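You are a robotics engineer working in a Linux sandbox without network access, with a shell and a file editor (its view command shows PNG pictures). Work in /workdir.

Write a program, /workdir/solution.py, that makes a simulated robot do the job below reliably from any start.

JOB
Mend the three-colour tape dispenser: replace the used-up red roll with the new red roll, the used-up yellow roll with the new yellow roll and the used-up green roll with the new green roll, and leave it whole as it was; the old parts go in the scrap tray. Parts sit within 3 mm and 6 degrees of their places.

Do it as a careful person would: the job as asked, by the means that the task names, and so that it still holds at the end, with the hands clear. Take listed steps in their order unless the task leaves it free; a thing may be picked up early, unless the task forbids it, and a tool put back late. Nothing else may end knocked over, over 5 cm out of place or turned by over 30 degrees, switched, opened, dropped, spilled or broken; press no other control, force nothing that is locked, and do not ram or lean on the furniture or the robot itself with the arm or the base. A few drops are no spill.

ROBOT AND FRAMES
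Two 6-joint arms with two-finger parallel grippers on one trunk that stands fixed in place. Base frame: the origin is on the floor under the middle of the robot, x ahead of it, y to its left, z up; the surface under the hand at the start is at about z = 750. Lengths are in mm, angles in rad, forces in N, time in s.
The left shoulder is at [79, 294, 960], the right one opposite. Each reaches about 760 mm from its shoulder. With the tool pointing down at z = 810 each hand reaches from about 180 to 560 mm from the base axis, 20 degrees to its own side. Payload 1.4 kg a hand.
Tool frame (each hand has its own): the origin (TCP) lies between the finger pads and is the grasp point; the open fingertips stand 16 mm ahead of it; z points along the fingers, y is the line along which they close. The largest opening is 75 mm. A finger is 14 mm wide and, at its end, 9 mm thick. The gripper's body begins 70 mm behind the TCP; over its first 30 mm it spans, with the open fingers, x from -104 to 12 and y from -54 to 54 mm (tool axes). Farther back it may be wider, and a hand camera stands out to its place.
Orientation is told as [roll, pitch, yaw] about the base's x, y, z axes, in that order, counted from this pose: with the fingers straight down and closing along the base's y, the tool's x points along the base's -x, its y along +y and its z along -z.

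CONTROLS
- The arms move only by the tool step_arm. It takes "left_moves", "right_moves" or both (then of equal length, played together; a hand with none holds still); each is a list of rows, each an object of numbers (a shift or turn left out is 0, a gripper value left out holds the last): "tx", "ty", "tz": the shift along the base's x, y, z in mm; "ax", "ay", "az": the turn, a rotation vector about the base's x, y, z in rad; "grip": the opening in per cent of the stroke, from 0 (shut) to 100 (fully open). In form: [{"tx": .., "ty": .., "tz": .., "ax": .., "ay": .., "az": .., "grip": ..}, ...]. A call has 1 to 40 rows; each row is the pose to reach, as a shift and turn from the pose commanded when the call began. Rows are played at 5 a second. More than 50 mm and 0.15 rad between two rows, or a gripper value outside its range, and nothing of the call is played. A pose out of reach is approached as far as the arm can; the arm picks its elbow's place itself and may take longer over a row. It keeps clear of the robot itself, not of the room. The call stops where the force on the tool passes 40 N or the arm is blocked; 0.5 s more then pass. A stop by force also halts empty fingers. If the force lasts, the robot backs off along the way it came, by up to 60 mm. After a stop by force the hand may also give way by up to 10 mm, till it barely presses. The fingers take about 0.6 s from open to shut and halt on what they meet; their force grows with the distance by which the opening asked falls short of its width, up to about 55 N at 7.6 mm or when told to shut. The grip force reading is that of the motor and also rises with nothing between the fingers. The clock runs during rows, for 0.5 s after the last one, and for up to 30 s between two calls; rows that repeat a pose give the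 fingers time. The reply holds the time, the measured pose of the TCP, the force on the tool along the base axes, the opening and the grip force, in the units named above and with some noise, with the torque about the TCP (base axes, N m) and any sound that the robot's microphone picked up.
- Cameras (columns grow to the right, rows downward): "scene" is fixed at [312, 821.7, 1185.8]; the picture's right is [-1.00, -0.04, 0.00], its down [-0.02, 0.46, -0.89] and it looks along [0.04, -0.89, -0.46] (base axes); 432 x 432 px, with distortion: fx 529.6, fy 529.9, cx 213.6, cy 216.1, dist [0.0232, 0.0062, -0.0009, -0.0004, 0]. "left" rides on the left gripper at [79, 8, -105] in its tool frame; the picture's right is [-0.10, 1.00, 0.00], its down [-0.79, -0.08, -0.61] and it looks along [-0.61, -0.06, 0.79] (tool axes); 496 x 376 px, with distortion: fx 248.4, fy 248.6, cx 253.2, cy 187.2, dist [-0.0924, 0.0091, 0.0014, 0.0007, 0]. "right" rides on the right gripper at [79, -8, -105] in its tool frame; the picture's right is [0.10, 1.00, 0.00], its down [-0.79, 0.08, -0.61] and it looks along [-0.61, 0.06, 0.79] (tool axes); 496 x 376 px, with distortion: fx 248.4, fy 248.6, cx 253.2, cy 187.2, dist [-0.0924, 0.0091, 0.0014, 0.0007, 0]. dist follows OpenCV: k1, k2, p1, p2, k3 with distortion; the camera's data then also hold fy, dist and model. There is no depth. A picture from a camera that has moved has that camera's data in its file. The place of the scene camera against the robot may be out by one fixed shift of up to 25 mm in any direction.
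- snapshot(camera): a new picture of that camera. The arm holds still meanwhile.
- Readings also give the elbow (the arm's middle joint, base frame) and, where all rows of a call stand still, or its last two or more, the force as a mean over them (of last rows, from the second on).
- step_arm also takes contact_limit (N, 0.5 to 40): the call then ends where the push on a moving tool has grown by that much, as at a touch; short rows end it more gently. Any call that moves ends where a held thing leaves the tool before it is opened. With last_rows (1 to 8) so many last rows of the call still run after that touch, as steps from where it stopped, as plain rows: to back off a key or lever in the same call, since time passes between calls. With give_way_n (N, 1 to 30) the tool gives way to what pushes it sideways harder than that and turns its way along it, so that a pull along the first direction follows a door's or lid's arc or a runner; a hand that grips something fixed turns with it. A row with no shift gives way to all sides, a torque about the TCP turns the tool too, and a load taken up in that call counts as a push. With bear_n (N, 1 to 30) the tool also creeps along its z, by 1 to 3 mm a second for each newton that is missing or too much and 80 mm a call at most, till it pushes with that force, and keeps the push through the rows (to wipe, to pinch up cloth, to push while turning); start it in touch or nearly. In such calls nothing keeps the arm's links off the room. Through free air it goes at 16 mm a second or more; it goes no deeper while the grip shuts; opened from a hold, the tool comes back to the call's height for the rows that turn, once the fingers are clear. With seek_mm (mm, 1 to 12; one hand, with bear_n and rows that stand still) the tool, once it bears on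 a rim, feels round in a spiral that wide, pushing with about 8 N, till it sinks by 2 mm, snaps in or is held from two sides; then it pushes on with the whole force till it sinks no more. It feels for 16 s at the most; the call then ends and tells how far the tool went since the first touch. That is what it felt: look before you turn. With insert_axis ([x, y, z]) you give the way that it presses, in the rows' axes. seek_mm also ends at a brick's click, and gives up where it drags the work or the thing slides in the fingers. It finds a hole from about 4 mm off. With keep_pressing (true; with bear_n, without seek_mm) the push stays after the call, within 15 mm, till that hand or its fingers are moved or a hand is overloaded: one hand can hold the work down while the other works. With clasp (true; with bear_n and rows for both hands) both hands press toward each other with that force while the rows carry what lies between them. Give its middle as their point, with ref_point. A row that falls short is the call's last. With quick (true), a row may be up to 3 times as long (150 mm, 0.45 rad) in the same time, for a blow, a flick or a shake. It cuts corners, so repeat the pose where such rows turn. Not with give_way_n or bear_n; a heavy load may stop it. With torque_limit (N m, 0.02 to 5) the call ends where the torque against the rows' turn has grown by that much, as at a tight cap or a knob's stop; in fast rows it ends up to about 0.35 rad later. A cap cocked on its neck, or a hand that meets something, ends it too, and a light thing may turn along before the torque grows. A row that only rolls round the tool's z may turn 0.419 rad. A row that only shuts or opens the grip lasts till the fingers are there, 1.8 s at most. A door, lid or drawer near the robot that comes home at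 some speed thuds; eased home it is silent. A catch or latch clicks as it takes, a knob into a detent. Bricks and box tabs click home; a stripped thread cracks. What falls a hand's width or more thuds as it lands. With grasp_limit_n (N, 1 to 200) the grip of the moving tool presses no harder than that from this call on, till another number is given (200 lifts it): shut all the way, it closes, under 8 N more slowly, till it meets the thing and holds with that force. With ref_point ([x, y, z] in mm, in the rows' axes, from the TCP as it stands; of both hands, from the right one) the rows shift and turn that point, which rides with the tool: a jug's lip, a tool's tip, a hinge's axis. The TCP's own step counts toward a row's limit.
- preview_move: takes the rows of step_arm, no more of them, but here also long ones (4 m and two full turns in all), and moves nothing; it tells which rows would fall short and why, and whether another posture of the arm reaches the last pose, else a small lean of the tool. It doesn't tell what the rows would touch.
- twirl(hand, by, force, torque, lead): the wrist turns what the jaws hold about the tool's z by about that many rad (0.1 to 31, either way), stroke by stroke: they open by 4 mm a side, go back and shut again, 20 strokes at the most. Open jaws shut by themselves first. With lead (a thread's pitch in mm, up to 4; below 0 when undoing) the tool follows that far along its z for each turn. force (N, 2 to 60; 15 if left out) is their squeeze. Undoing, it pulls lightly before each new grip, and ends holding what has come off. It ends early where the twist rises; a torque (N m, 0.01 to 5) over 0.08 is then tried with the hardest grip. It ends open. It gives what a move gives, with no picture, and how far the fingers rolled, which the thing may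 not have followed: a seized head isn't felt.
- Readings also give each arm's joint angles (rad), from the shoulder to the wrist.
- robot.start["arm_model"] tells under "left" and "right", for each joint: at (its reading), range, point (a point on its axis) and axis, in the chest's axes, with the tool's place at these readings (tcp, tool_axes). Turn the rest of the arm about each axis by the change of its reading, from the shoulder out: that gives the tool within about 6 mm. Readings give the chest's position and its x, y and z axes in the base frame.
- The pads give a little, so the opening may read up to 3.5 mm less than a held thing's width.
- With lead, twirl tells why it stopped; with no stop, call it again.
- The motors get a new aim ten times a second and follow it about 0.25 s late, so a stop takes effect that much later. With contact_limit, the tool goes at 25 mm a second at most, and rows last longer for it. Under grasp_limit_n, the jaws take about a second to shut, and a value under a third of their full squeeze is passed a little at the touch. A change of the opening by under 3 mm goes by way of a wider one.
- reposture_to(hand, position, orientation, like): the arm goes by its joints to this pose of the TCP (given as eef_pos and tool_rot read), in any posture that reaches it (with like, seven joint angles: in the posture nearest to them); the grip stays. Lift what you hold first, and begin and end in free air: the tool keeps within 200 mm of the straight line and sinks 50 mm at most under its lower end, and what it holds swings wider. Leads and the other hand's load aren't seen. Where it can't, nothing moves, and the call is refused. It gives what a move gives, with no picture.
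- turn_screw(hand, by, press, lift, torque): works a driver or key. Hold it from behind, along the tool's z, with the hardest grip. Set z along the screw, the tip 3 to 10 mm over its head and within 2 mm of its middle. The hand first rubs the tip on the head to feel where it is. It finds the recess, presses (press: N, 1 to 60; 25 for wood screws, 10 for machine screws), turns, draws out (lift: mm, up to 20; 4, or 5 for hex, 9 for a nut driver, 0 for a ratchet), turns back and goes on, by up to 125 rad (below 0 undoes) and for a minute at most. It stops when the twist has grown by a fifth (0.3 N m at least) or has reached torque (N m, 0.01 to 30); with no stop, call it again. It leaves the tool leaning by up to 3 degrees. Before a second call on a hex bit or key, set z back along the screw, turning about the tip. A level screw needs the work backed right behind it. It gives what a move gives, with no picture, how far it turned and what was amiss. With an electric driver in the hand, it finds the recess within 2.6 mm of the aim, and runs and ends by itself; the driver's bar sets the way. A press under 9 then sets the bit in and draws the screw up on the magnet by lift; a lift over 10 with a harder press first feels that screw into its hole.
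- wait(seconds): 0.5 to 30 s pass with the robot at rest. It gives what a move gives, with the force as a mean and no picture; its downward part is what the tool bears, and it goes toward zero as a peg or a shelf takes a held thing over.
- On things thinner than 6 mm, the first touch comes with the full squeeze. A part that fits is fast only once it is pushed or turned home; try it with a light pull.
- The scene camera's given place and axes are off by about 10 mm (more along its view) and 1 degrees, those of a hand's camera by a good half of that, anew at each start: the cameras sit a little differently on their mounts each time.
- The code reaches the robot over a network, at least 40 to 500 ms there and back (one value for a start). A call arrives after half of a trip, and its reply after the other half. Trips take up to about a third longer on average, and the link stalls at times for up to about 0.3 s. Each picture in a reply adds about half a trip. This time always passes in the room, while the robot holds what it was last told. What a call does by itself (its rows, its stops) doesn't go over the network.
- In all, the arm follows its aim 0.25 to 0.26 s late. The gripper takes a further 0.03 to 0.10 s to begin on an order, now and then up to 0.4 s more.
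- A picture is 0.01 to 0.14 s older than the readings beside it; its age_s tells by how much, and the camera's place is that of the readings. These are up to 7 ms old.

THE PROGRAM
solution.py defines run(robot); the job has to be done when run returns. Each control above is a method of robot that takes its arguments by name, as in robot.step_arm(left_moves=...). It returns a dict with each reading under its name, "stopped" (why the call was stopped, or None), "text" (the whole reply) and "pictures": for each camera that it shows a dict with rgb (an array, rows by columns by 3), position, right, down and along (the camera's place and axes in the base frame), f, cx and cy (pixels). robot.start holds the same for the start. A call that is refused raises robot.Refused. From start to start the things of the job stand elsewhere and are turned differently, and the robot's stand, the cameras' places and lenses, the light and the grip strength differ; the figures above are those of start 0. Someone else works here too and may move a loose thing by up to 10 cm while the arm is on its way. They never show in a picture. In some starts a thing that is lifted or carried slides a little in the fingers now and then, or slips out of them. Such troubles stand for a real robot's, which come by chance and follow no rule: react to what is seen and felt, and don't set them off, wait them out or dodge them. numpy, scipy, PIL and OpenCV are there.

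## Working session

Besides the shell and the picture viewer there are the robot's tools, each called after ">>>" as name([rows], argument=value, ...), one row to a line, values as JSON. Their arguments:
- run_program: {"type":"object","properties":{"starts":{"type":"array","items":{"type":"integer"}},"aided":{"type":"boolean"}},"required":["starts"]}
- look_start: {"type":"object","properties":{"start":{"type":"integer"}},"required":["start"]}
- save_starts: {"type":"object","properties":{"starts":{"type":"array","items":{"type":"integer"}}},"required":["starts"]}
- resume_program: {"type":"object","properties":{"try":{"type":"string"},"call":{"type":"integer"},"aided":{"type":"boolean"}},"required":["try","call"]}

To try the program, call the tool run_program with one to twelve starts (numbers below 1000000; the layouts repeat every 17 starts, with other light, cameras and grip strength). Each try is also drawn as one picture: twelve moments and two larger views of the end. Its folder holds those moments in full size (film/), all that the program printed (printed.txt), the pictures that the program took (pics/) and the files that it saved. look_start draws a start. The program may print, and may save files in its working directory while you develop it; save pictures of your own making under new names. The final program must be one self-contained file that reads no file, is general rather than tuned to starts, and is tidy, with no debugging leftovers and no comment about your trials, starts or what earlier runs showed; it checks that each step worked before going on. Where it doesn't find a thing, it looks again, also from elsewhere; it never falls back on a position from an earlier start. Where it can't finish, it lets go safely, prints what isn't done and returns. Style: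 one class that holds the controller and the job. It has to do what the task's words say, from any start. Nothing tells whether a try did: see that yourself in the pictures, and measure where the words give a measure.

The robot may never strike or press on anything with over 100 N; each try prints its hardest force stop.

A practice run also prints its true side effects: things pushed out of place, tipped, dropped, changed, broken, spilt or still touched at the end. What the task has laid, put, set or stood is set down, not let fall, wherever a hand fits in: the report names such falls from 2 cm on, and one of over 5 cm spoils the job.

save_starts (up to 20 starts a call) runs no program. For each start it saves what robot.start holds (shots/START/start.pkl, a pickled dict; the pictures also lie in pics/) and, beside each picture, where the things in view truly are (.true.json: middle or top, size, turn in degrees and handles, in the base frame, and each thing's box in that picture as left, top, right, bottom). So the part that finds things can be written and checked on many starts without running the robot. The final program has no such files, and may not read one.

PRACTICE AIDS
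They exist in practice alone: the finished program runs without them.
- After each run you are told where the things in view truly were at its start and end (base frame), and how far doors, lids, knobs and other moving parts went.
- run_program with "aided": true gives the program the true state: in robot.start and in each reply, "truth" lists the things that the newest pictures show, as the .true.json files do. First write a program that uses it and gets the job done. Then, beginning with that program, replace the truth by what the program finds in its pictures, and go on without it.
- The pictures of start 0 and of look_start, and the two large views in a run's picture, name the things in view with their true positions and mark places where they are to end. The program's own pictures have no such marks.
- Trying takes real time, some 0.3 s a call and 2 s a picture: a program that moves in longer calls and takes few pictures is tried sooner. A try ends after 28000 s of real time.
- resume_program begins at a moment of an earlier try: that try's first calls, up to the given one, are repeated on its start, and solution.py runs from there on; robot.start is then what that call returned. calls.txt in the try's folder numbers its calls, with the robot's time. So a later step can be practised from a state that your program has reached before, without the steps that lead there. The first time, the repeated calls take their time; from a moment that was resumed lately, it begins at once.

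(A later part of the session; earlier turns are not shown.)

```bash
cd /workdir && cat src/a_geometry.py src/b_vision.py
```

```text
"""Change the three rolls of a three-colour tape dispenser with two arms."""
from collections import Counter
from contextlib import suppress
from functools import lru_cache
from itertools import chain, islice, product
from types import SimpleNamespace as Record

import cv2
import numpy as np
from scipy.spatial import ConvexHull
from scipy.spatial.transform import Rotation

# Lengths are in mm. Poses are 4 x 4 matrices. Rolls, cores and spindles have their axis along
# their own x, which points from the spindle's nose to its collar. The dispenser's frame has its
# origin in the middle spindle, x along the spindles, y toward the cutters and z up.
COLOURS = ("red", "yellow", "green")
BAY = {"red": 54.0, "yellow": 0.0, "green": -54.0}
TABLE = 750.0
AXLE_HEIGHT = 45.0
ROLL, CORE, BORE, HALF = 27.0, 17.0, 13.0, 9.5
DRUM, COLLAR, NOSE, SPINDLE, PIN = 12.5, 15.0, 15.5, 18.5, 24.5
TRAY = Record(half=np.array([85.0, 65.0]), floor=4.0, rim=25.0)
STROKE = 75.0
X, Y, Z = np.eye(3)
SIDE = {"left": 1, "right": -1}


# ---------------------------------------------------------------------------------- geometry

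def unit(v):
    v = np.asarray(v, float)
    return v / np.maximum(np.linalg.norm(v, axis=-1, keepdims=True), 1e-9)


def norm(v):
    return float(np.linalg.norm(v))


def turn(vector):
    return cv2.Rodrigues(np.asarray(vector, float))[0]


def turn_of(matrix):
    return Rotation.from_matrix(matrix[:3, :3]).as_rotvec()


def pose(rotation=np.eye(3), at=(0, 0, 0)):
    T = np.eye(4)
    T[:3, :3], T[:3, 3] = rotation, at
    return T


def shift(vector):
    return pose(at=vector)


def spin(axis, degrees):
    return pose(turn(unit(axis) * np.radians(degrees)))


def inverse(T):
    return pose(T[:3, :3].T, -T[:3, :3].T @ T[:3, 3])


def apply(T, points):
    return np.asarray(points, float) @ T[:3, :3].T + T[:3, 3]


def axis_pose(at, axis, up):
    """The pose at a point with its x along the axis and its z as near to `up` as can be."""
    x = unit(axis)
    z = unit(up - x * (x @ up))
    return pose(np.c_[x, np.cross(z, x), z], at)


def blend(A, B, share):
    rotation = turn(turn_of(B @ inverse(A)) * share) @ A[:3, :3]
    return pose(rotation, A[:3, 3] + (B[:3, 3] - A[:3, 3]) * share)


def apart(A, B):
    """The distance and the angle (rad) between two poses."""
    return norm(A[:3, 3] - B[:3, 3]), norm(turn_of(A @ inverse(B)))


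def angle(a, b):
    return float(np.degrees(np.arccos(np.clip(unit(a) @ unit(b), -1, 1))))


def lattice(*spans):
    axes = [np.arange(-int(reach / step), int(reach / step) + 1) * step for reach, step in spans]
    return np.stack(np.meshgrid(*axes, indexing="ij"), -1).reshape(-1, len(axes))


def solid(corners, grow=0.0):
    """A convex body as rows of planes (n, d), with n.p + d < 0 inside."""
    planes = np.unique(ConvexHull(np.asarray(corners, float)).equations.round(5), axis=0)
    return planes - [0, 0, 0, grow]


def box(low, high):
    return np.r_[np.c_[np.eye(3), -np.asarray(high, float)], np.c_[-np.eye(3), low]]


def cylinder(radius, start, end, grow=0.0, sides=20):
    t = np.arange(sides) * 2 * np.pi / sides
    mantle = np.c_[np.zeros(sides), np.cos(t), np.sin(t), np.full(sides, -radius)]
    return np.r_[mantle, [[-1, 0, 0, start], [1, 0, 0, -end]]] - [0, 0, 0, grow]


def moved(T, solids):
    back = inverse(T)
    return [planes @ back for planes in solids]


def clearance(points, solids):
    """About the least distance between the points and the solids; below zero inside."""
    return min([(points @ s[:, :3].T + s[:, 3]).max(1).min() for s in solids], default=999.0)


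def entry(points, planes):
    """At which share of its way from the origin each point's ray enters a solid; infinite if never."""
    slope = points @ planes[:, :3].T
    slope = np.where(np.abs(slope) < 1e-9, 1e-9, slope)
    shares = -planes[:, 3] / slope
    enters = np.where(slope < 0, shares, 0).max(1)
    return np.where(enters < np.where(slope > 0, shares, np.inf).min(1), enters, np.inf)


# -------------------------------------------------------------------------------- kinematics

def make_arm(model, chest):
    """An arm that turns, bends three times in an upright plane, leans out of it and rolls."""
    used = [i for i, axis in enumerate(model["axis"]) if norm(axis) > 0.5]
    u, _, vt = np.linalg.svd(np.array(model["tool_axes"]).T)
    points, axes = apply(chest, model["point"])[used], unit(np.array(model["axis"])[used] @ chest[:3, :3].T)
    tool = chest @ pose(u @ vt, model["tcp"])
    wrist = points[5] + axes[5] * ((points[4] - points[5]) @ axes[5])
    flat, sense = unit((wrist - points[0]) * (1, 1, 0)) + 1j * Z, -np.sign(axes[0][2])
    arm = Record(used=used, zero=np.array(model["at"])[used], range=np.array(model["range"])[used],
                 points=points, axes=axes, tool=tool, wrist=apply(inverse(tool), wrist),
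                 shoulder=(points[1] - points[0]) @ flat, links=np.abs(np.diff(points[1:4] @ flat)),
                 offset=(wrist - points[3]) @ flat / (sense * axes[4] @ flat),
                 senses=np.array([sense, 1, 1, 1, sense, sense]))
    arm.start = link_angles(arm, tool)
    return arm


def link_angles(arm, T):
    """The joints' angles, but for their zeros, at one or many poses of the tool."""
    x, z = T[..., :3, 0], T[..., :3, 2]
    wrist = T[..., :3, :3] @ arm.wrist + T[..., :3, 3] - arm.points[0]
    out = unit(wrist * (1, 1, 0))
    across, flat = np.cross(Z, out), out + 1j * Z
    ahead = unit(np.cross(z, across))
    hand, (upper, fore) = (ahead * flat).sum(-1), arm.links
    span = (wrist * flat).sum(-1) - arm.shoulder - arm.offset * hand
    bend = np.arccos(np.clip((upper ** 2 + abs(span) ** 2 - fore ** 2) / (2 * upper * abs(span)), -1, 1))
    first = np.angle(span) + bend
    second = np.angle(span - upper * np.exp(1j * first))
    return np.stack([-np.arctan2(out[..., 1], out[..., 0]), -first, first - second, second - np.angle(hand),
                     np.arcsin(np.clip((z * across).sum(-1), -1, 1)),
                     np.arctan2((np.cross(ahead, x) * z).sum(-1), -(ahead * x).sum(-1))], -1)


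def solve(arm, T):
    """The joint angles for one or many poses of the tool."""
    q, middle = arm.zero + arm.senses * (link_angles(arm, T) - arm.start), arm.range.mean(1)
    return (q - middle + np.pi) % (2 * np.pi) - np.pi + middle


def margin(arm, q):
    """How far (rad) joint angles are from their limits and from a straight elbow."""
    return np.minimum(np.minimum(q - arm.range[:, 0], arm.range[:, 1] - q).min(-1), q[..., 2] - 0.4)


def forward(arm, q):
    """The tool's pose, and a point and the direction of each joint's axis."""
    R, t, points, axes = np.eye(3), np.zeros(3), [], []
    for point, axis, change in zip(arm.points, arm.axes, q - arm.zero):
        points.append(R @ point + t)
        axes.append(R @ axis)
        R = R @ turn(axis * change)
        t = points[-1] - R @ point
    return pose(R, t) @ arm.tool, np.array(points), np.array(axes)


def joint_loads(arm, q):
    """A rough guess of the torque (N m) that the arm's weight puts on each joint."""
    T, points, axes = forward(arm, q)
    masses = [(1, points[1:3].mean(0), 1.2), (2, points[2:4].mean(0), 1.0),
              (3, points[3:5].mean(0), 0.45), (5, apply(T, (-40, 0, -120)), 1.0)]
    return np.array([sum(axes[j] @ np.cross(at - points[j], -Z * 9.81e-3 * mass)
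                         for link, at, mass in masses if link >= j) for j in range(6)])


def joint_errors(terms, loads):
    """True less read joint angles: an offset, a sag under load and the play taken up by it."""
    offset, sag, play = np.reshape(terms, (3, 6))
    return offset + sag * loads + play * np.tanh(loads / 0.1)


# ------------------------------------------------------------------- fitting edges in pictures
# A model maps the eye's place (in the model's frame) to its edges and its solids. Edges are four
# arrays: points, directions, the way to the edge's inner side, and the change of colour that is
# expected on going there (zero for any).

LIGHT, DARK, ANY = np.ones(3) / 3, -np.ones(3) / 3, np.zeros(3)
HUE = {"red": np.array([0.8, -0.6, -0.2]), "yellow": np.array([0.4, 0.3, -0.7]),
       "green": np.array([-0.7, 0.8, -0.1])}


def make_view(picture):
    u, _, vt = np.linalg.svd(np.c_[picture["right"], picture["down"], picture["along"]])
    image = np.asarray(picture["rgb"], np.float32)
    sample = image[:int(0.45 * len(image))].reshape(-1, 3)
    return Record(image=image * (120 / max(np.percentile(sample.mean(1), 70), 40)),
                  camera=pose(u @ vt, picture["position"]), solids=[], slopes={},
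                  focal=np.array([picture["f"], picture.get("fy", picture["f"])]),
                  centre=np.array([picture["cx"], picture["cy"]]),
                  dist=np.array(picture.get("dist", np.zeros(5)), float))


def project(view, points):
    depth = np.maximum(points[..., 2], 1.0)
    x, y = points[..., 0] / depth, points[..., 1] / depth
    k1, k2, p1, p2, k3 = view.dist
    r = np.minimum(x * x + y * y, 3.0)
    bent = [x * k + 2 * p1 * x * y + p2 * (r + 2 * x * x), y * k + p1 * (r + 2 * y * y) + 2 * p2 * x * y]
    return np.stack(bent, -1) * view.focal + view.centre


def on_level(view, pixels, height):
    """Where the rays of the pixels meet a level plane, in the base frame."""
    K = np.array([[view.focal[0], 0, view.centre[0]], [0, view.focal[1], view.centre[1]], [0, 0, 1]])
    flat = cv2.undistortPoints(np.asarray(pixels, float).reshape(-1, 1, 2), K, view.dist)[:, 0]
    rays = np.c_[flat, np.ones(len(flat))] @ view.camera[:3, :3].T
    eye = view.camera[:3, 3]
    return eye + rays * ((height - eye[2]) / np.minimum(rays[:, 2:], -1e-3))


def in_sight(view, points, solids=(), border=4):
    """The pixels of points given in the camera's frame, and which of them can be seen."""
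    pixels = project(view, points)
    size = np.array(view.image.shape[1::-1])
    seen = (points[:, 2] > 20) & (pixels > border).all(1) & (pixels < size - 1 - border).all(1)
    for planes in [*solids, *view.solids]:
        seen[seen] = entry(points[seen], planes) >= 1
    return pixels, seen


def visible_edges(view, model, T):
    (points, along, inward, change), solids = model(inverse(T)[:3, 3])
    pixels, seen = in_sight(view, apply(T, points), moved(T, solids))
    points, along, inward, change, pixels = (a[seen] for a in (points, along, inward, change, pixels))
    normals = unit(project(view, apply(T, points + 0.1 * along)) - pixels)[:, ::-1] * [-1, 1]
    inside = project(view, apply(T, points + 0.1 * inward)) - pixels
    return points, pixels, normals * np.where((inside * normals).sum(1) < 0, -1, 1)[:, None], change


def edge_strength(step, change):
    return np.where(np.abs(change).sum(-1) > 0, (step * change).sum(-1), np.abs(step).mean(-1))


def search_edges(view, pixels, normals, change, reach):
    """The offsets and strengths of the four best edges along each normal."""
    offsets = np.arange(-reach - 1.5, reach + 1.51, 0.5)
    profile = 0
    for aside in (-1, 0, 1):
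        at = (pixels + aside * normals[:, ::-1] * [-1, 1])[:, None] + normals[:, None] * offsets[:, None]
        profile += cv2.remap(view.image, at.astype(np.float32), None, cv2.INTER_LINEAR,
                             borderMode=cv2.BORDER_REPLICATE) / 3
    step = (profile[:, 4:] + profile[:, 3:-1] - profile[:, 1:-3] - profile[:, :-4]) / 2
    strength = edge_strength(step, change[:, None])
    a, b, c = strength[:, :-2], strength[:, 1:-1], strength[:, 2:]
    peaks = np.where((b > a) & (b >= c) & (b > 3), b, 0)
    places = offsets[3:-3] + np.clip(0.25 * (a - c) / np.minimum(a - 2 * b + c, -1e-6), -0.5, 0.5)
    best = np.argsort(-peaks, 1)[:, :4]
    return np.take_along_axis(places, best, 1), np.take_along_axis(peaks, best, 1)


def track(view, model, start, slack, play, reaches=(5, 3, 2), prior=None):
    """Refine a pose (camera frame) that is known to about `slack` mm and `play` rad."""
    T, prior = start, start if prior is None else prior
    stiffness = np.diag(1 / np.repeat([slack, play], 3) ** 2)
    for reach in reaches:
        points, pixels, normals, change = visible_edges(view, model, T)
        if len(points) < 12:
            return Record(T=T, score=0.0, count=0)
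        offsets, strength = search_edges(view, pixels, normals, change, reach)
        aims, rows = (pixels * normals).sum(1)[:, None] + offsets, np.arange(len(points))
        for k in range(6):
            sigma = max(0.5, 0.5 * reach * 0.75 ** k)
            placed = apply(T, points)
            pixels = project(view, placed)
            misses = aims - (pixels * normals).sum(1)[:, None]
            weights = np.minimum(strength / 25, 1) / (1 + (misses / sigma) ** 2) ** 2
            pick = weights.argmax(1)
            miss, weight = misses[rows, pick], weights[rows, pick] / (2 * sigma) ** 2
            G = np.stack([((project(view, placed + e / 20) - pixels) * normals).sum(1) * 20
                          for e in np.eye(3)], 1)
            J = np.c_[G, np.cross(placed - T[:3, 3], G)]
            H = J.T @ (J * weight[:, None]) + stiffness
            pull = np.r_[prior[:3, 3] - T[:3, 3], turn_of(prior @ inverse(T))]
            step = np.linalg.solve(H, J.T @ (weight * miss) + stiffness @ pull)
            T = pose(turn(step[3:]) @ T[:3, :3], T[:3, 3] + step[:3])
    good = (np.abs(miss) < 1) & (strength[rows, pick] > 5)
    return Record(T=T, score=good.mean(), count=good.sum(), spread=np.linalg.inv(H),
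                  pixels=pixels, good=good)


def sweep(view, model, T, slack, keep, rough=False):
    """The poses within `slack` mm at which the model's edges lie best on the picture's, with scores."""
    points, _, normals, change = visible_edges(view, model, T)
    if len(points) < 12:
        return []
    size = max(norm(T[:3, 3]), 50) / view.focal[0]
    step = max(1.5 * size, slack / (5 if rough else 12))
    shifts = lattice((0 if rough else slack, max(4 * step, slack / 3)), (slack, step), (slack, step))
    shifts = apply(axis_pose((0, 0, 0), T[:3, 3], Y), shifts)
    blur = 1.5 if step < 2 * size else 2.5
    if blur not in view.slopes:
        soft = cv2.GaussianBlur(view.image, (0, 0), blur) * blur / 3.2
        view.slopes[blur] = np.dstack([cv2.Sobel(soft, -1, 1, 0), cv2.Sobel(soft, -1, 0, 1)])
    few = np.unique(np.linspace(0, len(points) - 1, 100).astype(int))
    pixels = np.rint(project(view, apply(T, points[few]) + shifts[:, None])).astype(int)
    pixels = np.clip(pixels, 0, np.array(view.image.shape[1::-1]) - 1)
    either = ~change[few].any(1)
    weights = normals[few, :, None] * np.where(either[:, None], LIGHT, change[few])[:, None]
    strength = np.einsum("spk,pk->sp", view.slopes[blur][pixels[..., 1], pixels[..., 0]], weights.reshape(-1, 6))
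    scores = np.clip(np.where(either, abs(strength), strength) / 20, -0.3, 1).sum(1) / (len(few) + 20)
    found = []
    for _ in range(keep):
        best = scores.argmax()
        found.append(Record(T=shift(shifts[best]) @ T, score=scores[best]))
        scores[np.abs(pixels - pixels[best]).max((1, 2)) < 3 * blur] = -1
    return found


def fit(view, model, guess, slack, play, keep=3):
    """Find a model within `slack` mm of a guessed pose in the camera's frame."""
    starts = [guess] + [start.T for start in sweep(view, model, guess, slack, keep)]
    fits = [track(view, model, T, slack, play, prior=guess) for T in starts]
    return max(fits, key=lambda f: f.count * f.score)
```

```bash
cd /workdir && cat src/c_models.py src/d_find.py
```

```text
# ------------------------------------------------------------------------ shapes of the things

def lines(items, step, trim=1.0):
    """Edges along straight lines, each given as start, end, inner side and change of colour."""
    rows = []
    for start, end, inward, change in items:
        start, span = np.array(start, float), np.subtract(end, start)
        count = max(1, round((norm(span) - 2 * trim) / step) + 1)
        for t in np.linspace(trim, norm(span) - trim, count + 2)[1:-1]:
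            rows.append([start + unit(span) * t, unit(span), inward, change])
    return tuple(np.array(rows, float).reshape(-1, 4, 3).transpose(1, 0, 2))


def arc(eye, radius, place, inward, change, facing=(-1.0, 1.0)):
    """Edges on a circle round x where the mantle faces the eye so much; inward is (x, radial)."""
    t = np.linspace(0, 2 * np.pi, int(3.2 * radius), endpoint=False)
    out = np.c_[np.zeros(len(t)), np.cos(t), np.sin(t)]
    toward = (unit(eye - out * radius - X * place) * out).sum(1)
    out = out[(toward > facing[0]) & (toward < facing[1])]
    return (out * radius + X * place, np.cross(X, out), out * inward[1] + X * inward[0],
            np.tile(change, (len(out), 1)))


def flanks(eye, radius, start, end, change):
    """The two straight edges in a cylinder's outline."""
    distance, items = np.hypot(eye[1], eye[2]), []
    for side in (-1, 1) if distance > radius + 1 else ():
        t = np.arctan2(eye[2], eye[1]) + side * np.arccos(radius / distance)
        out = np.array([0, np.cos(t), np.sin(t)])
        items.append((out * radius + X * start, out * radius + X * end, -out, change))
    return lines(items, 2.0, 0.0)


def rims(eye, radius, start, end, change):
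    """The round edges in a cylinder's outline."""
    return [arc(eye, radius, place, (0, -1), change, (-1, -0.05)) if side * (eye[0] - place) > 0
            else arc(eye, radius, place, (-side, 0), change, (0.1, 1))
            for side, place in ((-1, start), (1, end))]


def joined(parts):
    return tuple(np.concatenate(arrays) for arrays in zip(*parts))


def parts_of(radius, spindle):
    """A new roll, a used-up core or a bare spindle as cylinders: radius, start, end and material.
    `spindle` tells how far a spindle stands out of its home in a ring; it is None without one."""
    parts = {ROLL: [(ROLL, -HALF, HALF, "tape"), (CORE, -HALF - 0.1, HALF + 0.1, "card")],
             CORE: [(CORE, -HALF, HALF, "card"), (CORE + 0.1, -3.2, 3.2, "tape")], DRUM: []}[radius]
    if spindle is None:
        return parts + [(BORE, -HALF - 0.2, HALF + 0.2, "air")]
    return parts + [(r, start + spindle, end + spindle, "black")
                    for r, start, end in ((DRUM, -NOSE, HALF), (COLLAR, HALF, SPINDLE), (2.5, -PIN, PIN))]


def round_model(colour, radius, spindle):
    """The edges of what `parts_of` describes."""
    hue, parts = HUE[colour], parts_of(radius, spindle)
    solids = [cylinder(r, start, end, -0.4) for r, start, end, _ in parts[:1] + parts[1 + (radius > DRUM):]]

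    def model(eye):
        face, outline, edges = np.sign(eye[0]) * HALF, hue if radius == ROLL else ANY, []
        if radius > DRUM:
            edges += rims(eye, radius, -HALF, HALF, outline) + [flanks(eye, radius, -HALF, HALF, outline)]
        if radius == ROLL:
            edges.append(arc(eye, CORE, face, (0, 1), hue * 0.5 + DARK * 0.7))
        if radius == CORE:
            edges += [arc(eye, CORE, side * 3.2, (-side, 0), hue + DARK * 0.36, (0.12, 1)) for side in (-1, 1)]
        if spindle is None:
            edges.append(arc(eye, BORE, face, (0, 1), LIGHT))
        else:
            drum, collar = ((*part[:3], DARK) for part in parts[-3:-1])
            edges += [rims(eye, *drum)[0], flanks(eye, *drum), flanks(eye, *collar), rims(eye, *collar)[1]]
        return joined(edges), solids
    return model


def dispenser_shape():
    half, base, slot = 7.35, -30.7, 3.7
    outer = 81 + half
    wall = [(-46.5, -8.8), (-25, 12), (-7.9, 12), (7.9, 12), (24, 12), (50, -0.3)]
    brow, foot = np.array([0, 84.8, -0.3]), np.array([0, 97.3, base])
    items, solids = [], []
    for x in (-81, -27, 27, 81):
        for side in (-1, 1):
            face = x + side * half
            items += [((face, *wall[k]), (face, *wall[k + 1]), -side * X, LIGHT if abs(face) < 85 else ANY)
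                      for k in (0, 1, 3, 4)]
            items.append(((x - half, side * 7.9, 12), (x + half, side * 7.9, 12), side * Y, LIGHT))
        for outline in ([(-46.5, base), *wall[:3], (-slot, 5.4), (-slot, base)],
                        [(slot, base), (slot, 5.4), *wall[3:], (50, base)],
                        [(-slot, base), (slot, base), (slot, -2.5), (-slot, -2.5)]):
            solids.append(solid([(x + side * half, *p) for p in outline for side in (-1, 1)], -0.4))
    front = [(50, base), wall[-1], brow[1:], foot[1:]]
    solids.append(solid([(side * outer, *p) for p in front for side in (-1, 1)], -0.4))
    for colour, x in BAY.items():
        items.append(((x - 27 + half, *wall[-1]), (x + 27 - half, *wall[-1]), Y, LIGHT))
        left, right, hue = X * (x - 13.9), X * (x + 13.9), HUE[colour]
        for a, b in ((np.array([0, 54, -0.3]), np.array([0, 72, -0.3])),
                     (brow + (foot - brow) * 0.22 + Y * 0.3, brow + (foot - brow) * 0.77 + Y * 0.3)):
            items += [(a + left, a + right, b - a, hue), (b + left, b + right, a - b, hue),
                      (a + left, b + left, X, hue), (a + right, b + right, -X, hue)]
    for side in (-1, 1):
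        items.append(((side * outer, -46.5, base), foot + side * outer * X, Z, LIGHT))
        items.append(((side * outer, *wall[-1]), brow + side * outer * X, -side * X, ANY))
    items.append((foot - outer * X, foot + outer * X, Z, LIGHT))
    return lines(items, 4.0, 0.0), solids + [box((-89.5, -54, -AXLE_HEIGHT), (89.5, 100, base - 1))]


DISPENSER_EDGES, DISPENSER_SOLIDS = dispenser_shape()
LABELS = [(0, 63, 0), (0, 91, -15)]
FINGER = [(6.5, 15, 2.7), (-6.4, 15, 2.7), (6.5, -12, 7.5), (-25.5, -12, 7.5), (6.5, -48, 22.4),
          (-38, -30, 10), (6.5, -62, 24), (-62, -48, 14), (-100, -62, 14)]


def finger_model(width):
    """The outline of both fingers as their own camera sees it; FINGER holds x, z and thickness."""
    items = []
    for side in (-1, 1):
        def at(x, z, thick):
            return np.array([x, side * (width / 2 + thick), z])
        tip, heel = at(6.5, 15, 0), at(-6.4, 15, 0)
        items += [(tip, at(*FINGER[0]), -Z, DARK), (at(*FINGER[0]), at(*FINGER[2]), -side * Y, DARK),
                  (at(*FINGER[2]), at(6.5, -43, 20.3), -side * Y, DARK), (tip, heel, side * Y, DARK),
                  (heel, at(-32, -21, 0), side * Y, DARK)]
    edges = joined([lines(items, 2.0, 0.5), lines(items[::5], 0.4, 0.6)])
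    return lambda eye: (edges, [])


def hand_parts(width):
    """The corners of a hand's two fingers, body, wrist and camera, in the tool's frame."""
    fingers = [np.array([(x, side * (width / 2 + k * thick), z) for x, z, thick in FINGER for k in (0, 1)])
               for side in (-1, 1)]
    corners = np.array([(x, y, z) for x in (-1, 1) for y in (-1, 1) for z in (-1, 1)])
    return fingers + [corners * half + middle for half, middle in (
        ((58, 56, 19), (-46, 0, -81)), ((34, 34, 55), (-45, 0, -155)), ((58, 19, 15), (46, 0, -116)))]


@lru_cache(None)
def hand_shape(width):
    """A hand's convex parts, and points along their edges that are densest at the fingertips."""
    parts, points = hand_parts(width), []
    for finger in parts[:2]:
        for a, b in ((0, 2), (0, 12), (1, 5), (2, 16), (3, 17), (5, 13), (3, 7), (7, 17)):
            points.append(finger[a] + np.outer(np.linspace(0, 1, 14 if a < 4 < b else 5) ** 2, finger[b] - finger[a]))
    for low, high in ((part.min(0), part.max(0)) for part in parts[2:]):
        points.append(low + (lattice((1, 0.5), (1, 1), (1, 1)) + 1) / 2 * (high - low))
    return Record(solids=[solid(part) for part in parts], points=np.concatenate(points))


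def hand_solids(width, grow=0.0):
    return [planes - [0, 0, 0, grow] for planes in hand_shape(round(width)).solids]


def hand_points(width=STROKE):
    return hand_shape(round(width)).points


def hands_apart(A, width, B, other_width):
    """The clearance between two hands."""
    return min(clearance(apply(inverse(B) @ A, hand_points(width)), hand_solids(other_width)),
               clearance(apply(inverse(A) @ B, hand_points(other_width)), hand_solids(width)))


def nominal_camera(hand):
    right, along = unit([-0.0975 * SIDE[hand], 0.9952, 0]), np.array([-0.6091, -0.0596 * SIDE[hand], 0.7908])
    along = unit(along - right * (along @ right))
    return pose(np.c_[right, np.cross(along, right), along], (79.2, 7.7 * SIDE[hand], -104.3))


def in_hand(tilt, along, depth):
    """A thing's pose in the tool's frame: its axis is `tilt` degrees off the way back along the
    fingers, and the point `along` its axis lies `depth` ahead of the TCP."""
    axis = np.array([-np.sin(np.radians(tilt)), 0, -np.cos(np.radians(tilt))])
    return axis_pose(Z * depth - axis * along, axis, np.cross(axis, Y))


TRUNK = [box((-150, -445, 780), (160, 445, 852)), box((0, 250, 850), (110, 350, 1050)),
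         box((0, -350, 850), (110, -250, 1050))]


def make_thing(name, colour, radius, force, spindle):
    """`fast` tells whether a spindle has snapped into it; `hint`, where to look if its place is lost."""
    return Record(name=name, colour=colour, radius=radius, force=force, spindle=spindle,
                  fast=spindle is not None, place=None, hint=np.array([350, -250, TABLE]), missed=0, done=False)


def model_of(thing):
    return round_model(thing.colour, thing.radius, thing.spindle)


def solids_of(thing):
    return [cylinder(r, start, end, 1) for r, start, end, _ in parts_of(thing.radius, thing.spindle)]


def resting_height(parts, axis):
    """How far a round thing's middle is above its lowest point."""
    return max(r * np.hypot(*axis[:2]) - min(start * axis[2], end * axis[2]) for r, start, end, _ in parts)


def girth(thing, grip):
    """The width of a thing where the pads meet it."""
    return 2 * (COLLAR if apply(inverse(grip), 10 * Z)[0] > HALF else thing.radius)


def from_side(grip):
    return abs(grip[2, 0]) < 0.68

# ------------------------------------------------------------------- finding things by colour

def tape_mask(view, colour):
    """Which pixels have one of the tapes' colours."""
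    image = cv2.GaussianBlur(view.image, (0, 0), 0.8)
    level = image.mean(2)
    plain = (image.max(2) - image.min(2) < 0.3 * level) & (level > 60)
    if plain.any():
        image = image / unit(np.median(image[plain], 0))
    hue, saturation, value = cv2.split(cv2.cvtColor(np.float32(image / 441), cv2.COLOR_RGB2HSV))
    middle, spread, least = {"red": (0, 16, 0.42), "yellow": (46, 12, 0.55), "green": (135, 28, 0.38)}[colour]
    return (np.abs((hue - middle + 180) % 360 - 180) < spread) & (saturation > least) & (value > 0.1)


def colour_blobs(view, colour):
    """The middles and areas of the patches of one of the tapes' colours."""
    _, _, stats, middles = cv2.connectedComponentsWithStats(np.uint8(tape_mask(view, colour)))
    return [(middle, stat[4]) for middle, stat in zip(middles[1:], stats[1:]) if stat[4] >= 10]


def on_desk(point):
    return 120 < point[0] < 760 and abs(point[1]) < 620


def dispenser_guesses(view):
    """Poses of the dispenser that rows of red, yellow and green patches suggest."""
    guesses = []
    for _, ahead, height in (*LABELS, (0, 0, 10)):
        spots = {}
        for colour in COLOURS:
            pixels = [middle for middle, _ in colour_blobs(view, colour)]
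            places = on_level(view, pixels, TABLE + AXLE_HEIGHT + height) if pixels else []
            spots[colour] = [p for p in places if on_desk(p)]
        for red in spots["red"]:
            for green in spots["green"]:
                middle = (red + green) / 2
                if abs(norm(red - green) - 108) < 22 and any(norm(p - middle) < 12 for p in spots["yellow"]):
                    guess = axis_pose(middle, red - green, Z) @ shift((0, -ahead, -height))
                    if all(apart(guess, other)[0] > 10 for other in guesses):
                        guesses.append(guess)
    return guesses


def patches(view, thing):
    """Places, just above the desk, of patches that have the colour and about the size of a thing."""
    if thing.radius == DRUM:
        grey, seen = top_view(view, CELLS, TABLE + DRUM, np.log(view.image.mean(2) + 15))
        grey = np.where(seen, grey, np.log(135))
        contrast = cv2.GaussianBlur(grey, (0, 0), 6) - cv2.GaussianBlur(grey, (0, 0), 2)
        peaks = (contrast == cv2.dilate(contrast, np.ones((7, 7)))) & (contrast > 0.15) & seen
        return [np.r_[cell, TABLE + DRUM] for cell in CELLS[peaks] if on_desk(cell)]
    places, (least, most) = [], (300, 5500) if thing.radius == ROLL else (25, 500)
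    for middle, area in colour_blobs(view, thing.colour):
        place = on_level(view, middle, TABLE + DRUM)[0]
        if on_desk(place) and least < area * (norm(place - view.camera[:3, 3]) / view.focal[0]) ** 2 < most:
            places.append(place)
    return places


def paint_match(view, masks, parts, T):
    """The share of a round thing's visible surface that looks like the material it should be."""
    rays = T[:3, 3] + lattice((42, 2), (42, 2), (0, 1))
    shares = np.array([entry(rays, planes) for planes in moved(T, [cylinder(*part[:3]) for part in parts])])
    hit = np.isfinite(shares.min(0))
    pixels, seen = in_sight(view, rays[hit] * shares.min(0)[hit, None])
    columns, rows = np.rint(pixels[seen]).astype(int).T
    agrees = np.array([masks[part[3]] for part in parts])[shares.argmin(0)[hit][seen], rows, columns]
    return agrees.sum() / (len(agrees) + 5)


def paint_masks(view, colour):
    tape, grey = tape_mask(view, colour), view.image.mean(2)
    return {"tape": cv2.dilate(np.uint8(tape), np.ones((3, 3))) > 0, "card": ~tape & (grey > 50),
            "black": ~tape & (grey < 70), "air": ~tape}


def top_view(view, cells, height, image):
    """An image of the view sampled at the cells of a level plane, and which cells it shows."""
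    points = np.c_[cells.reshape(-1, 2), np.full(cells[..., 0].size, height)]
    pixels, seen = in_sight(view, apply(inverse(view.camera), points))
    pixels = pixels.reshape(cells.shape).astype(np.float32)
    return cv2.remap(image, pixels, None, cv2.INTER_LINEAR), seen.reshape(cells.shape[:2])


def tray_edges():
    items = []
    for k in (0, 1):
        for side in (-1, 1):
            out, along = side * np.eye(3)[k], np.eye(3)[1 - k] * (TRAY.half[1 - k] - 14)
            for height in (2, TRAY.rim - 1):
                middle = out * TRAY.half[k] + Z * height
                items.append((middle - along, middle + along, -out, DARK))
    return lines(items, 5.0)


def tray_model(eye, edges=tray_edges()):
    points, _, inward, _ = edges
    near_side = ((points - eye) * inward).sum(1) > 0
    outline = near_side == (points[:, 2] < TRAY.rim / 2)
    return tuple(a[outline] for a in edges), []


CELL = 4.0
CELLS = np.stack(np.meshgrid(np.arange(100, 780, CELL), np.arange(-640, 640, CELL), indexing="ij"), -1)


def tray_guesses(view):
    """Poses at which a dark patch of the scrap tray's size lies in lighter surroundings."""
    grey, seen = top_view(view, CELLS, TABLE + TRAY.rim / 2, view.image.mean(2))
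    if seen.sum() < 1500:
        return []
    dark = np.where(seen, np.where(grey < 0.55 * np.percentile(grey[seen], 70), 1, -1), 0).astype(np.float32)
    offsets, found = lattice((140, CELL), (140, CELL)), []
    for degrees in range(0, 180, 10):
        local = offsets @ spin(Z, degrees)[:2, :2]
        beyond = (np.abs(local) - TRAY.half).max(1).reshape(71, 71)
        inner, outer = beyond < -6, (beyond > 14) & (beyond < 34)
        inside = cv2.filter2D(dark, -1, inner / np.float32(inner.sum()), borderType=cv2.BORDER_CONSTANT)
        around = cv2.filter2D(dark, -1, outer / np.float32(outer.sum()), borderType=cv2.BORDER_CONSTANT)
        match = np.minimum(inside, -1.5 * around) + 0.3 * (inside - around)
        cell = np.unravel_index(match.argmax(), match.shape)
        found.append((match[cell], shift((*CELLS[cell], TABLE)) @ spin(Z, degrees)))
    return [T for match, T in sorted(found, key=lambda f: -f[0])[:3] if match > 0.6]

def bare_cells(view):
    """Which cells of the desk a view shows, and which of them look like its bare top."""
    soft = cv2.GaussianBlur(view.image, (0, 0), 1.3)
    slope = np.hypot(cv2.Sobel(soft, -1, 1, 0), cv2.Sobel(soft, -1, 0, 1)).max(2) / (8 * soft.mean(2) + 80)
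    colour, seen = top_view(view, CELLS, TABLE, soft)
    eye = view.camera[:3, 3]
    seen &= np.linalg.norm(CELLS - eye[:2], axis=2) < 1.6 * (eye[2] - TABLE)
    smooth = seen & (top_view(view, CELLS, TABLE, slope)[0] < 0.018)
    sample = colour[smooth & (CELLS[..., 0] > 280) & (colour.mean(2) > 60)]
    if len(sample) < 200:
        return seen & False, seen & False
    ratio = colour / np.median(sample, 0)
    level = ratio.mean(2)
    return seen, smooth & (np.ptp(ratio, axis=2) < 0.16 * level) & (level > 0.62) & (level < 1.3)


def cell_of(points):
    index = np.rint((np.asarray(points)[..., :2] - CELLS[0, 0]) / CELL).astype(int)
    return tuple(np.moveaxis(np.clip(index, 0, np.array(CELLS.shape[:2]) - 1), -1, 0))
```

```bash
cd /workdir && cat src/e_robot.py
```

```text
# ------------------------------------------------------------------------------------ the robot

REACH_MARGIN = 0.1
SAFE_HEIGHT = TABLE + 105
DOWN = np.diag([-1.0, 1.0, -1.0])
BACK = np.array([-0.42, 0.0, -0.91])
TERM_DOUBT = np.radians([2, 2, 2, 2, 2, 2, 0, 0.3, 0.4, 2, 2, 2, 0, 0, 0, 0.4, 0.4, 0.4])
STANDS_OUT = PIN - HALF
SPARE = 14
TRIES = 7
SIDE_GRIPS = [in_hand(tilt, along, 9) for tilt, along in
              ((113, -1), (-67, -1), (119, 0), (-61, -2), (125, 2), (-55, -4), (106, -2), (-74, 1))]
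DRUM_GRIPS = [in_hand(tilt, -6, 10) for tilt in (113, -67, 124, -56, 103, -77)]
TOP_GRIPS = [in_hand(tilt, 0, 12) for tilt in (24, 17, 31, 9, 38, 0, -9, -18)]
COLLAR_GRIPS = [in_hand(tilt, HALF, 16.7 + 0.135 * abs(tilt)) for tilt in (24, 17, 31, 9, 38, 0, -9)]
PUSH_GRIPS = [in_hand(17, SPINDLE, 16)]
ALL_AXES = [apply(spin(Z, heading) @ spin(Y, tilt), Z)
            for tilt, count in ((0, 1), (30, 8), (58, 12), (89.9, 16), (122, 12), (153, 8))
            for heading in np.arange(count) * 360 / count]
ROLLED = np.array([spin(X, degrees) for degrees in range(0, 360, 5)])
IN_THE_AIR = np.array([shift((x, y, TABLE + 155)) @ spin(Z, heading) @ spin(Y, -rise)
                       for x in (330, 400) for y in (-130, -50, 30, 110)
                       for heading in range(0, 360, 15) for rise in (20, 40, 60)])


class Trouble(Exception):
    """A step did not go as it should."""


class Mender:
    """Both arms, what they know of the desk, and the job."""

    def __init__(self, robot):
        self.robot, start = robot, robot.start
        chest = pose(np.transpose(start["chest axes"]), start["chest position"])
        self.hands = [Record(name=name, arm=make_arm(start["arm_model"][name], chest), held=None,
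                             camera=nominal_camera(name), terms=slice(18 * k, 18 * k + 18))
                      for k, name in enumerate(SIDE)]
        self.left, self.right = self.hands
        self.left.other, self.right.other = self.right, self.left
        self.read(start)
        for hand in self.hands:
            hand.mount = inverse(hand.read) @ make_view(start["pictures"][hand.name]).camera
        # The joint errors of both arms and the dispenser's x, y and heading, with their covariance.
        self.belief = np.zeros(39)
        self.doubt = np.diag(np.r_[TERM_DOUBT, TERM_DOUBT, 50, 50, 0.3] ** 2)
        self.dispenser = self.tray = None
        self.cores = {c: make_thing(f"used-up {c} roll", c, CORE, 12, 0) for c in COLOURS}
        self.rolls = {c: make_thing(f"new {c} roll", c, ROLL, 18, None) for c in COLOURS}
        self.spindles = {c: make_thing(f"spindle of the {c} roll", c, DRUM, 22, 0) for c in COLOURS}
        self.things = [*self.cores.values(), *self.rolls.values(), *self.spindles.values()]
        self.bays = dict(self.cores)
        self.bare = np.zeros(CELLS.shape[:2])
        self.sounds = ""

    # ---------------------------------------------------------------------------- moving

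    def read(self, reply):
        for hand in self.hands:
            rotation = Rotation.from_euler("xyz", reply[hand.name + "_tool_rot"]).as_matrix() @ DOWN
            hand.read = pose(rotation, reply[hand.name + "_eef_pos"])
            hand.q, hand.width = solve(hand.arm, hand.read), reply[hand.name + "_gripper_width"]

    def errors(self, hand, q):
        return joint_errors(self.belief[hand.terms], joint_loads(hand.arm, q))

    def tool(self, hand, q=None):
        """Where the tool truly is at these joint readings, as far as is known."""
        q = hand.q if q is None else q
        return forward(hand.arm, q + self.errors(hand, q))[0]

    def joints_for(self, hand, T):
        """The joint readings at which the tool truly has this pose, and their margin."""
        true = solve(hand.arm, T)
        q = true - self.errors(hand, true - self.errors(hand, true))
        return np.clip(q, *hand.arm.range.T), min(margin(hand.arm, true), margin(hand.arm, q))

    def reaches(self, hand, T, rise=0):
        """Whether the hand can have this pose and rise straight from it, clear of the trunk."""
        for height in np.linspace(0, rise, 3 if rise else 1):
            q, room = self.joints_for(hand, shift(Z * height) @ T)
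            if room < REACH_MARGIN or not self.clear_of_trunk(hand, q):
                return False
        return True

    def clear_of_trunk(self, hand, q):
        return all(clearance(apply(T, hand_points()), TRUNK) > room
                   for T, room in ((forward(hand.arm, q)[0], 13), (self.tool(hand, q), 3)))

    def send(self, hand, path, opening=None, **options):
        """Play poses, given as they are to be read, as rows."""
        base, count = hand.read, int(np.ceil(len(path) / np.ceil(len(path) / 20)))
        for first in range(0, len(path), count):
            rows = []
            for T in path[first:first + count]:
                change = np.r_[T[:3, 3] - base[:3, 3], turn_of(T @ inverse(base))]
                rows.append(dict(zip(("tx", "ty", "tz", "ax", "ay", "az"), change.tolist())))
            if opening is not None:
                rows[0]["grip"] = float(min(100, 100 * opening / STROKE))
            try:
                reply = self.robot.step_arm(**{hand.name + "_moves": rows}, **options)
            except self.robot.Refused as reason:
                raise Trouble(f"a move of the {hand.name} arm was refused: {reason}") from reason
            self.read(reply)
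            self.sounds += str(reply.get("heard", ""))
            if reply["stopped"]:
                raise Trouble(f"the {hand.name} arm stopped: {reply['stopped']}")
            base = T

    def line(self, hand, T, step=15, opening=None):
        """Move straight to a true pose."""
        goal = forward(hand.arm, self.joints_for(hand, T)[0])[0]
        distance, turning = apart(hand.read, goal)
        count = int(max(distance / step, turning / 0.1)) + 1
        self.send(hand, [blend(hand.read, goal, (k + 1) / count) for k in range(count)], opening)

    def settle(self, hand, T, within=1.0, tries=4):
        """Work off what the joints' friction leaves of the way; tell whether that succeeded."""
        for _ in range(tries):
            if apart(self.tool(hand), T)[0] < within:
                break
            self.line(hand, T, 3)
        return apart(self.tool(hand), T)[0] < within + 2

    def approach(self, hand, T, gaps, way=Z):
        """Come toward a pose from one side, mending the course at each gap and never going back."""
        for gap in gaps:
            left = (self.tool(hand)[:3, 3] - T[:3, 3]) @ way
            self.line(hand, shift(way * min(gap, left)) @ T, 4 + max(gap, 0) / 5)

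    def withdraw(self, hand, way=Z, distance=50):
        self.line(hand, shift(way * distance) @ self.tool(hand), 10)

    def lowest(self, hand, T):
        return min(apply(T, hand_points())[:, 2].min(), apply(T, Z * 15)[2] - (30 if hand.held else 0))

    def joint_path(self, hand, stops):
        """Joint readings from stop to stop, near enough to each other for rows."""
        path = []
        for a, b in zip(stops, stops[1:]):
            poses = [forward(hand.arm, q)[0] for q in np.linspace(a, b, 13)]
            steps = np.array([apart(A, B) for A, B in zip(poses, poses[1:])])
            path += list(np.linspace(a, b, int(12 * (steps / (32 if hand.held else 42, 0.13)).max()) + 2)[1:])
        return path

    def travel(self, hand, T, opening=None):
        """Go to a pose by the joints, above everything on the desk."""
        now = self.tool(hand)
        if norm(now[:2, 3] - T[:2, 3]) < 25 and apart(now, T)[1] < 0.6:
            return self.line(hand, T, 25, opening)
        goal, room = self.joints_for(hand, T)
        if room < 0:
            raise Trouble(f"a place is out of the {hand.name} arm's reach")
        for extra in (0, 25, 50, 80, 120):
            stops = []
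            for end, q in ((now, hand.q), (T, goal)):
                rise = max(0, SAFE_HEIGHT - self.lowest(hand, end)) + extra
                outward = (end[:3, 3] - hand.arm.points[0]) * (1, 1, 0)
                way = Z + unit(outward) * np.interp(norm(outward), (230, 280, 460, 540), (0.4, 0, 0, -0.5))
                stops.append(self.joints_for(hand, shift(way * rise) @ end)[0] if rise else q)
            if all(self.lowest(hand, self.tool(hand, q)) > SAFE_HEIGHT - 12 and self.clear_of_trunk(hand, q)
                   for q in np.linspace(*stops, 10)):
                break
        path = self.joint_path(hand, [hand.q, *stops, goal])
        self.send(hand, [forward(hand.arm, q)[0] for q in path], opening)
        if not self.settle(hand, T, 12, 2):
            raise Trouble(f"the {hand.name} hand did not get where it should")

    def park(self, hand):
        side = SIDE[hand.name]
        T = shift((300, 400 * side, 990)) @ spin(Z, 20 * side) @ pose(DOWN) @ spin(Y, -10)
        if apart(self.tool(hand), T)[0] > 30:
            self.travel(hand, T)

    def open(self, hand, opening):
        hand.held = None
        self.send(hand, [hand.read], opening)

    def shut(self, hand, force, width):
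        """Grip gently, and tell by the opening whether the fingers hold something of this width."""
        self.send(hand, [hand.read], 0, grasp_limit_n=force)
        return -3.5 < hand.width - width < 0.6

    def take(self, hand, thing, place):
        """Note that the hand holds a thing which was at this place."""
        hand.held, hand.gripped = thing, hand.width
        hand.holds = self.between_pads(inverse(self.tool(hand)) @ place, True)
        thing.place, thing.done = None, False
        if self.bays[thing.colour] is thing:
            self.bays[thing.colour] = None

    @staticmethod
    def between_pads(T, centred=False):
        """The nearest pose that the pads allow to a round thing, with its y along the tool's."""
        axis = T[:3, 0] * (1, 0, 1)
        return axis_pose(T[:3, 3] * (1, not centred, 1), axis, np.cross(axis, Y))
```

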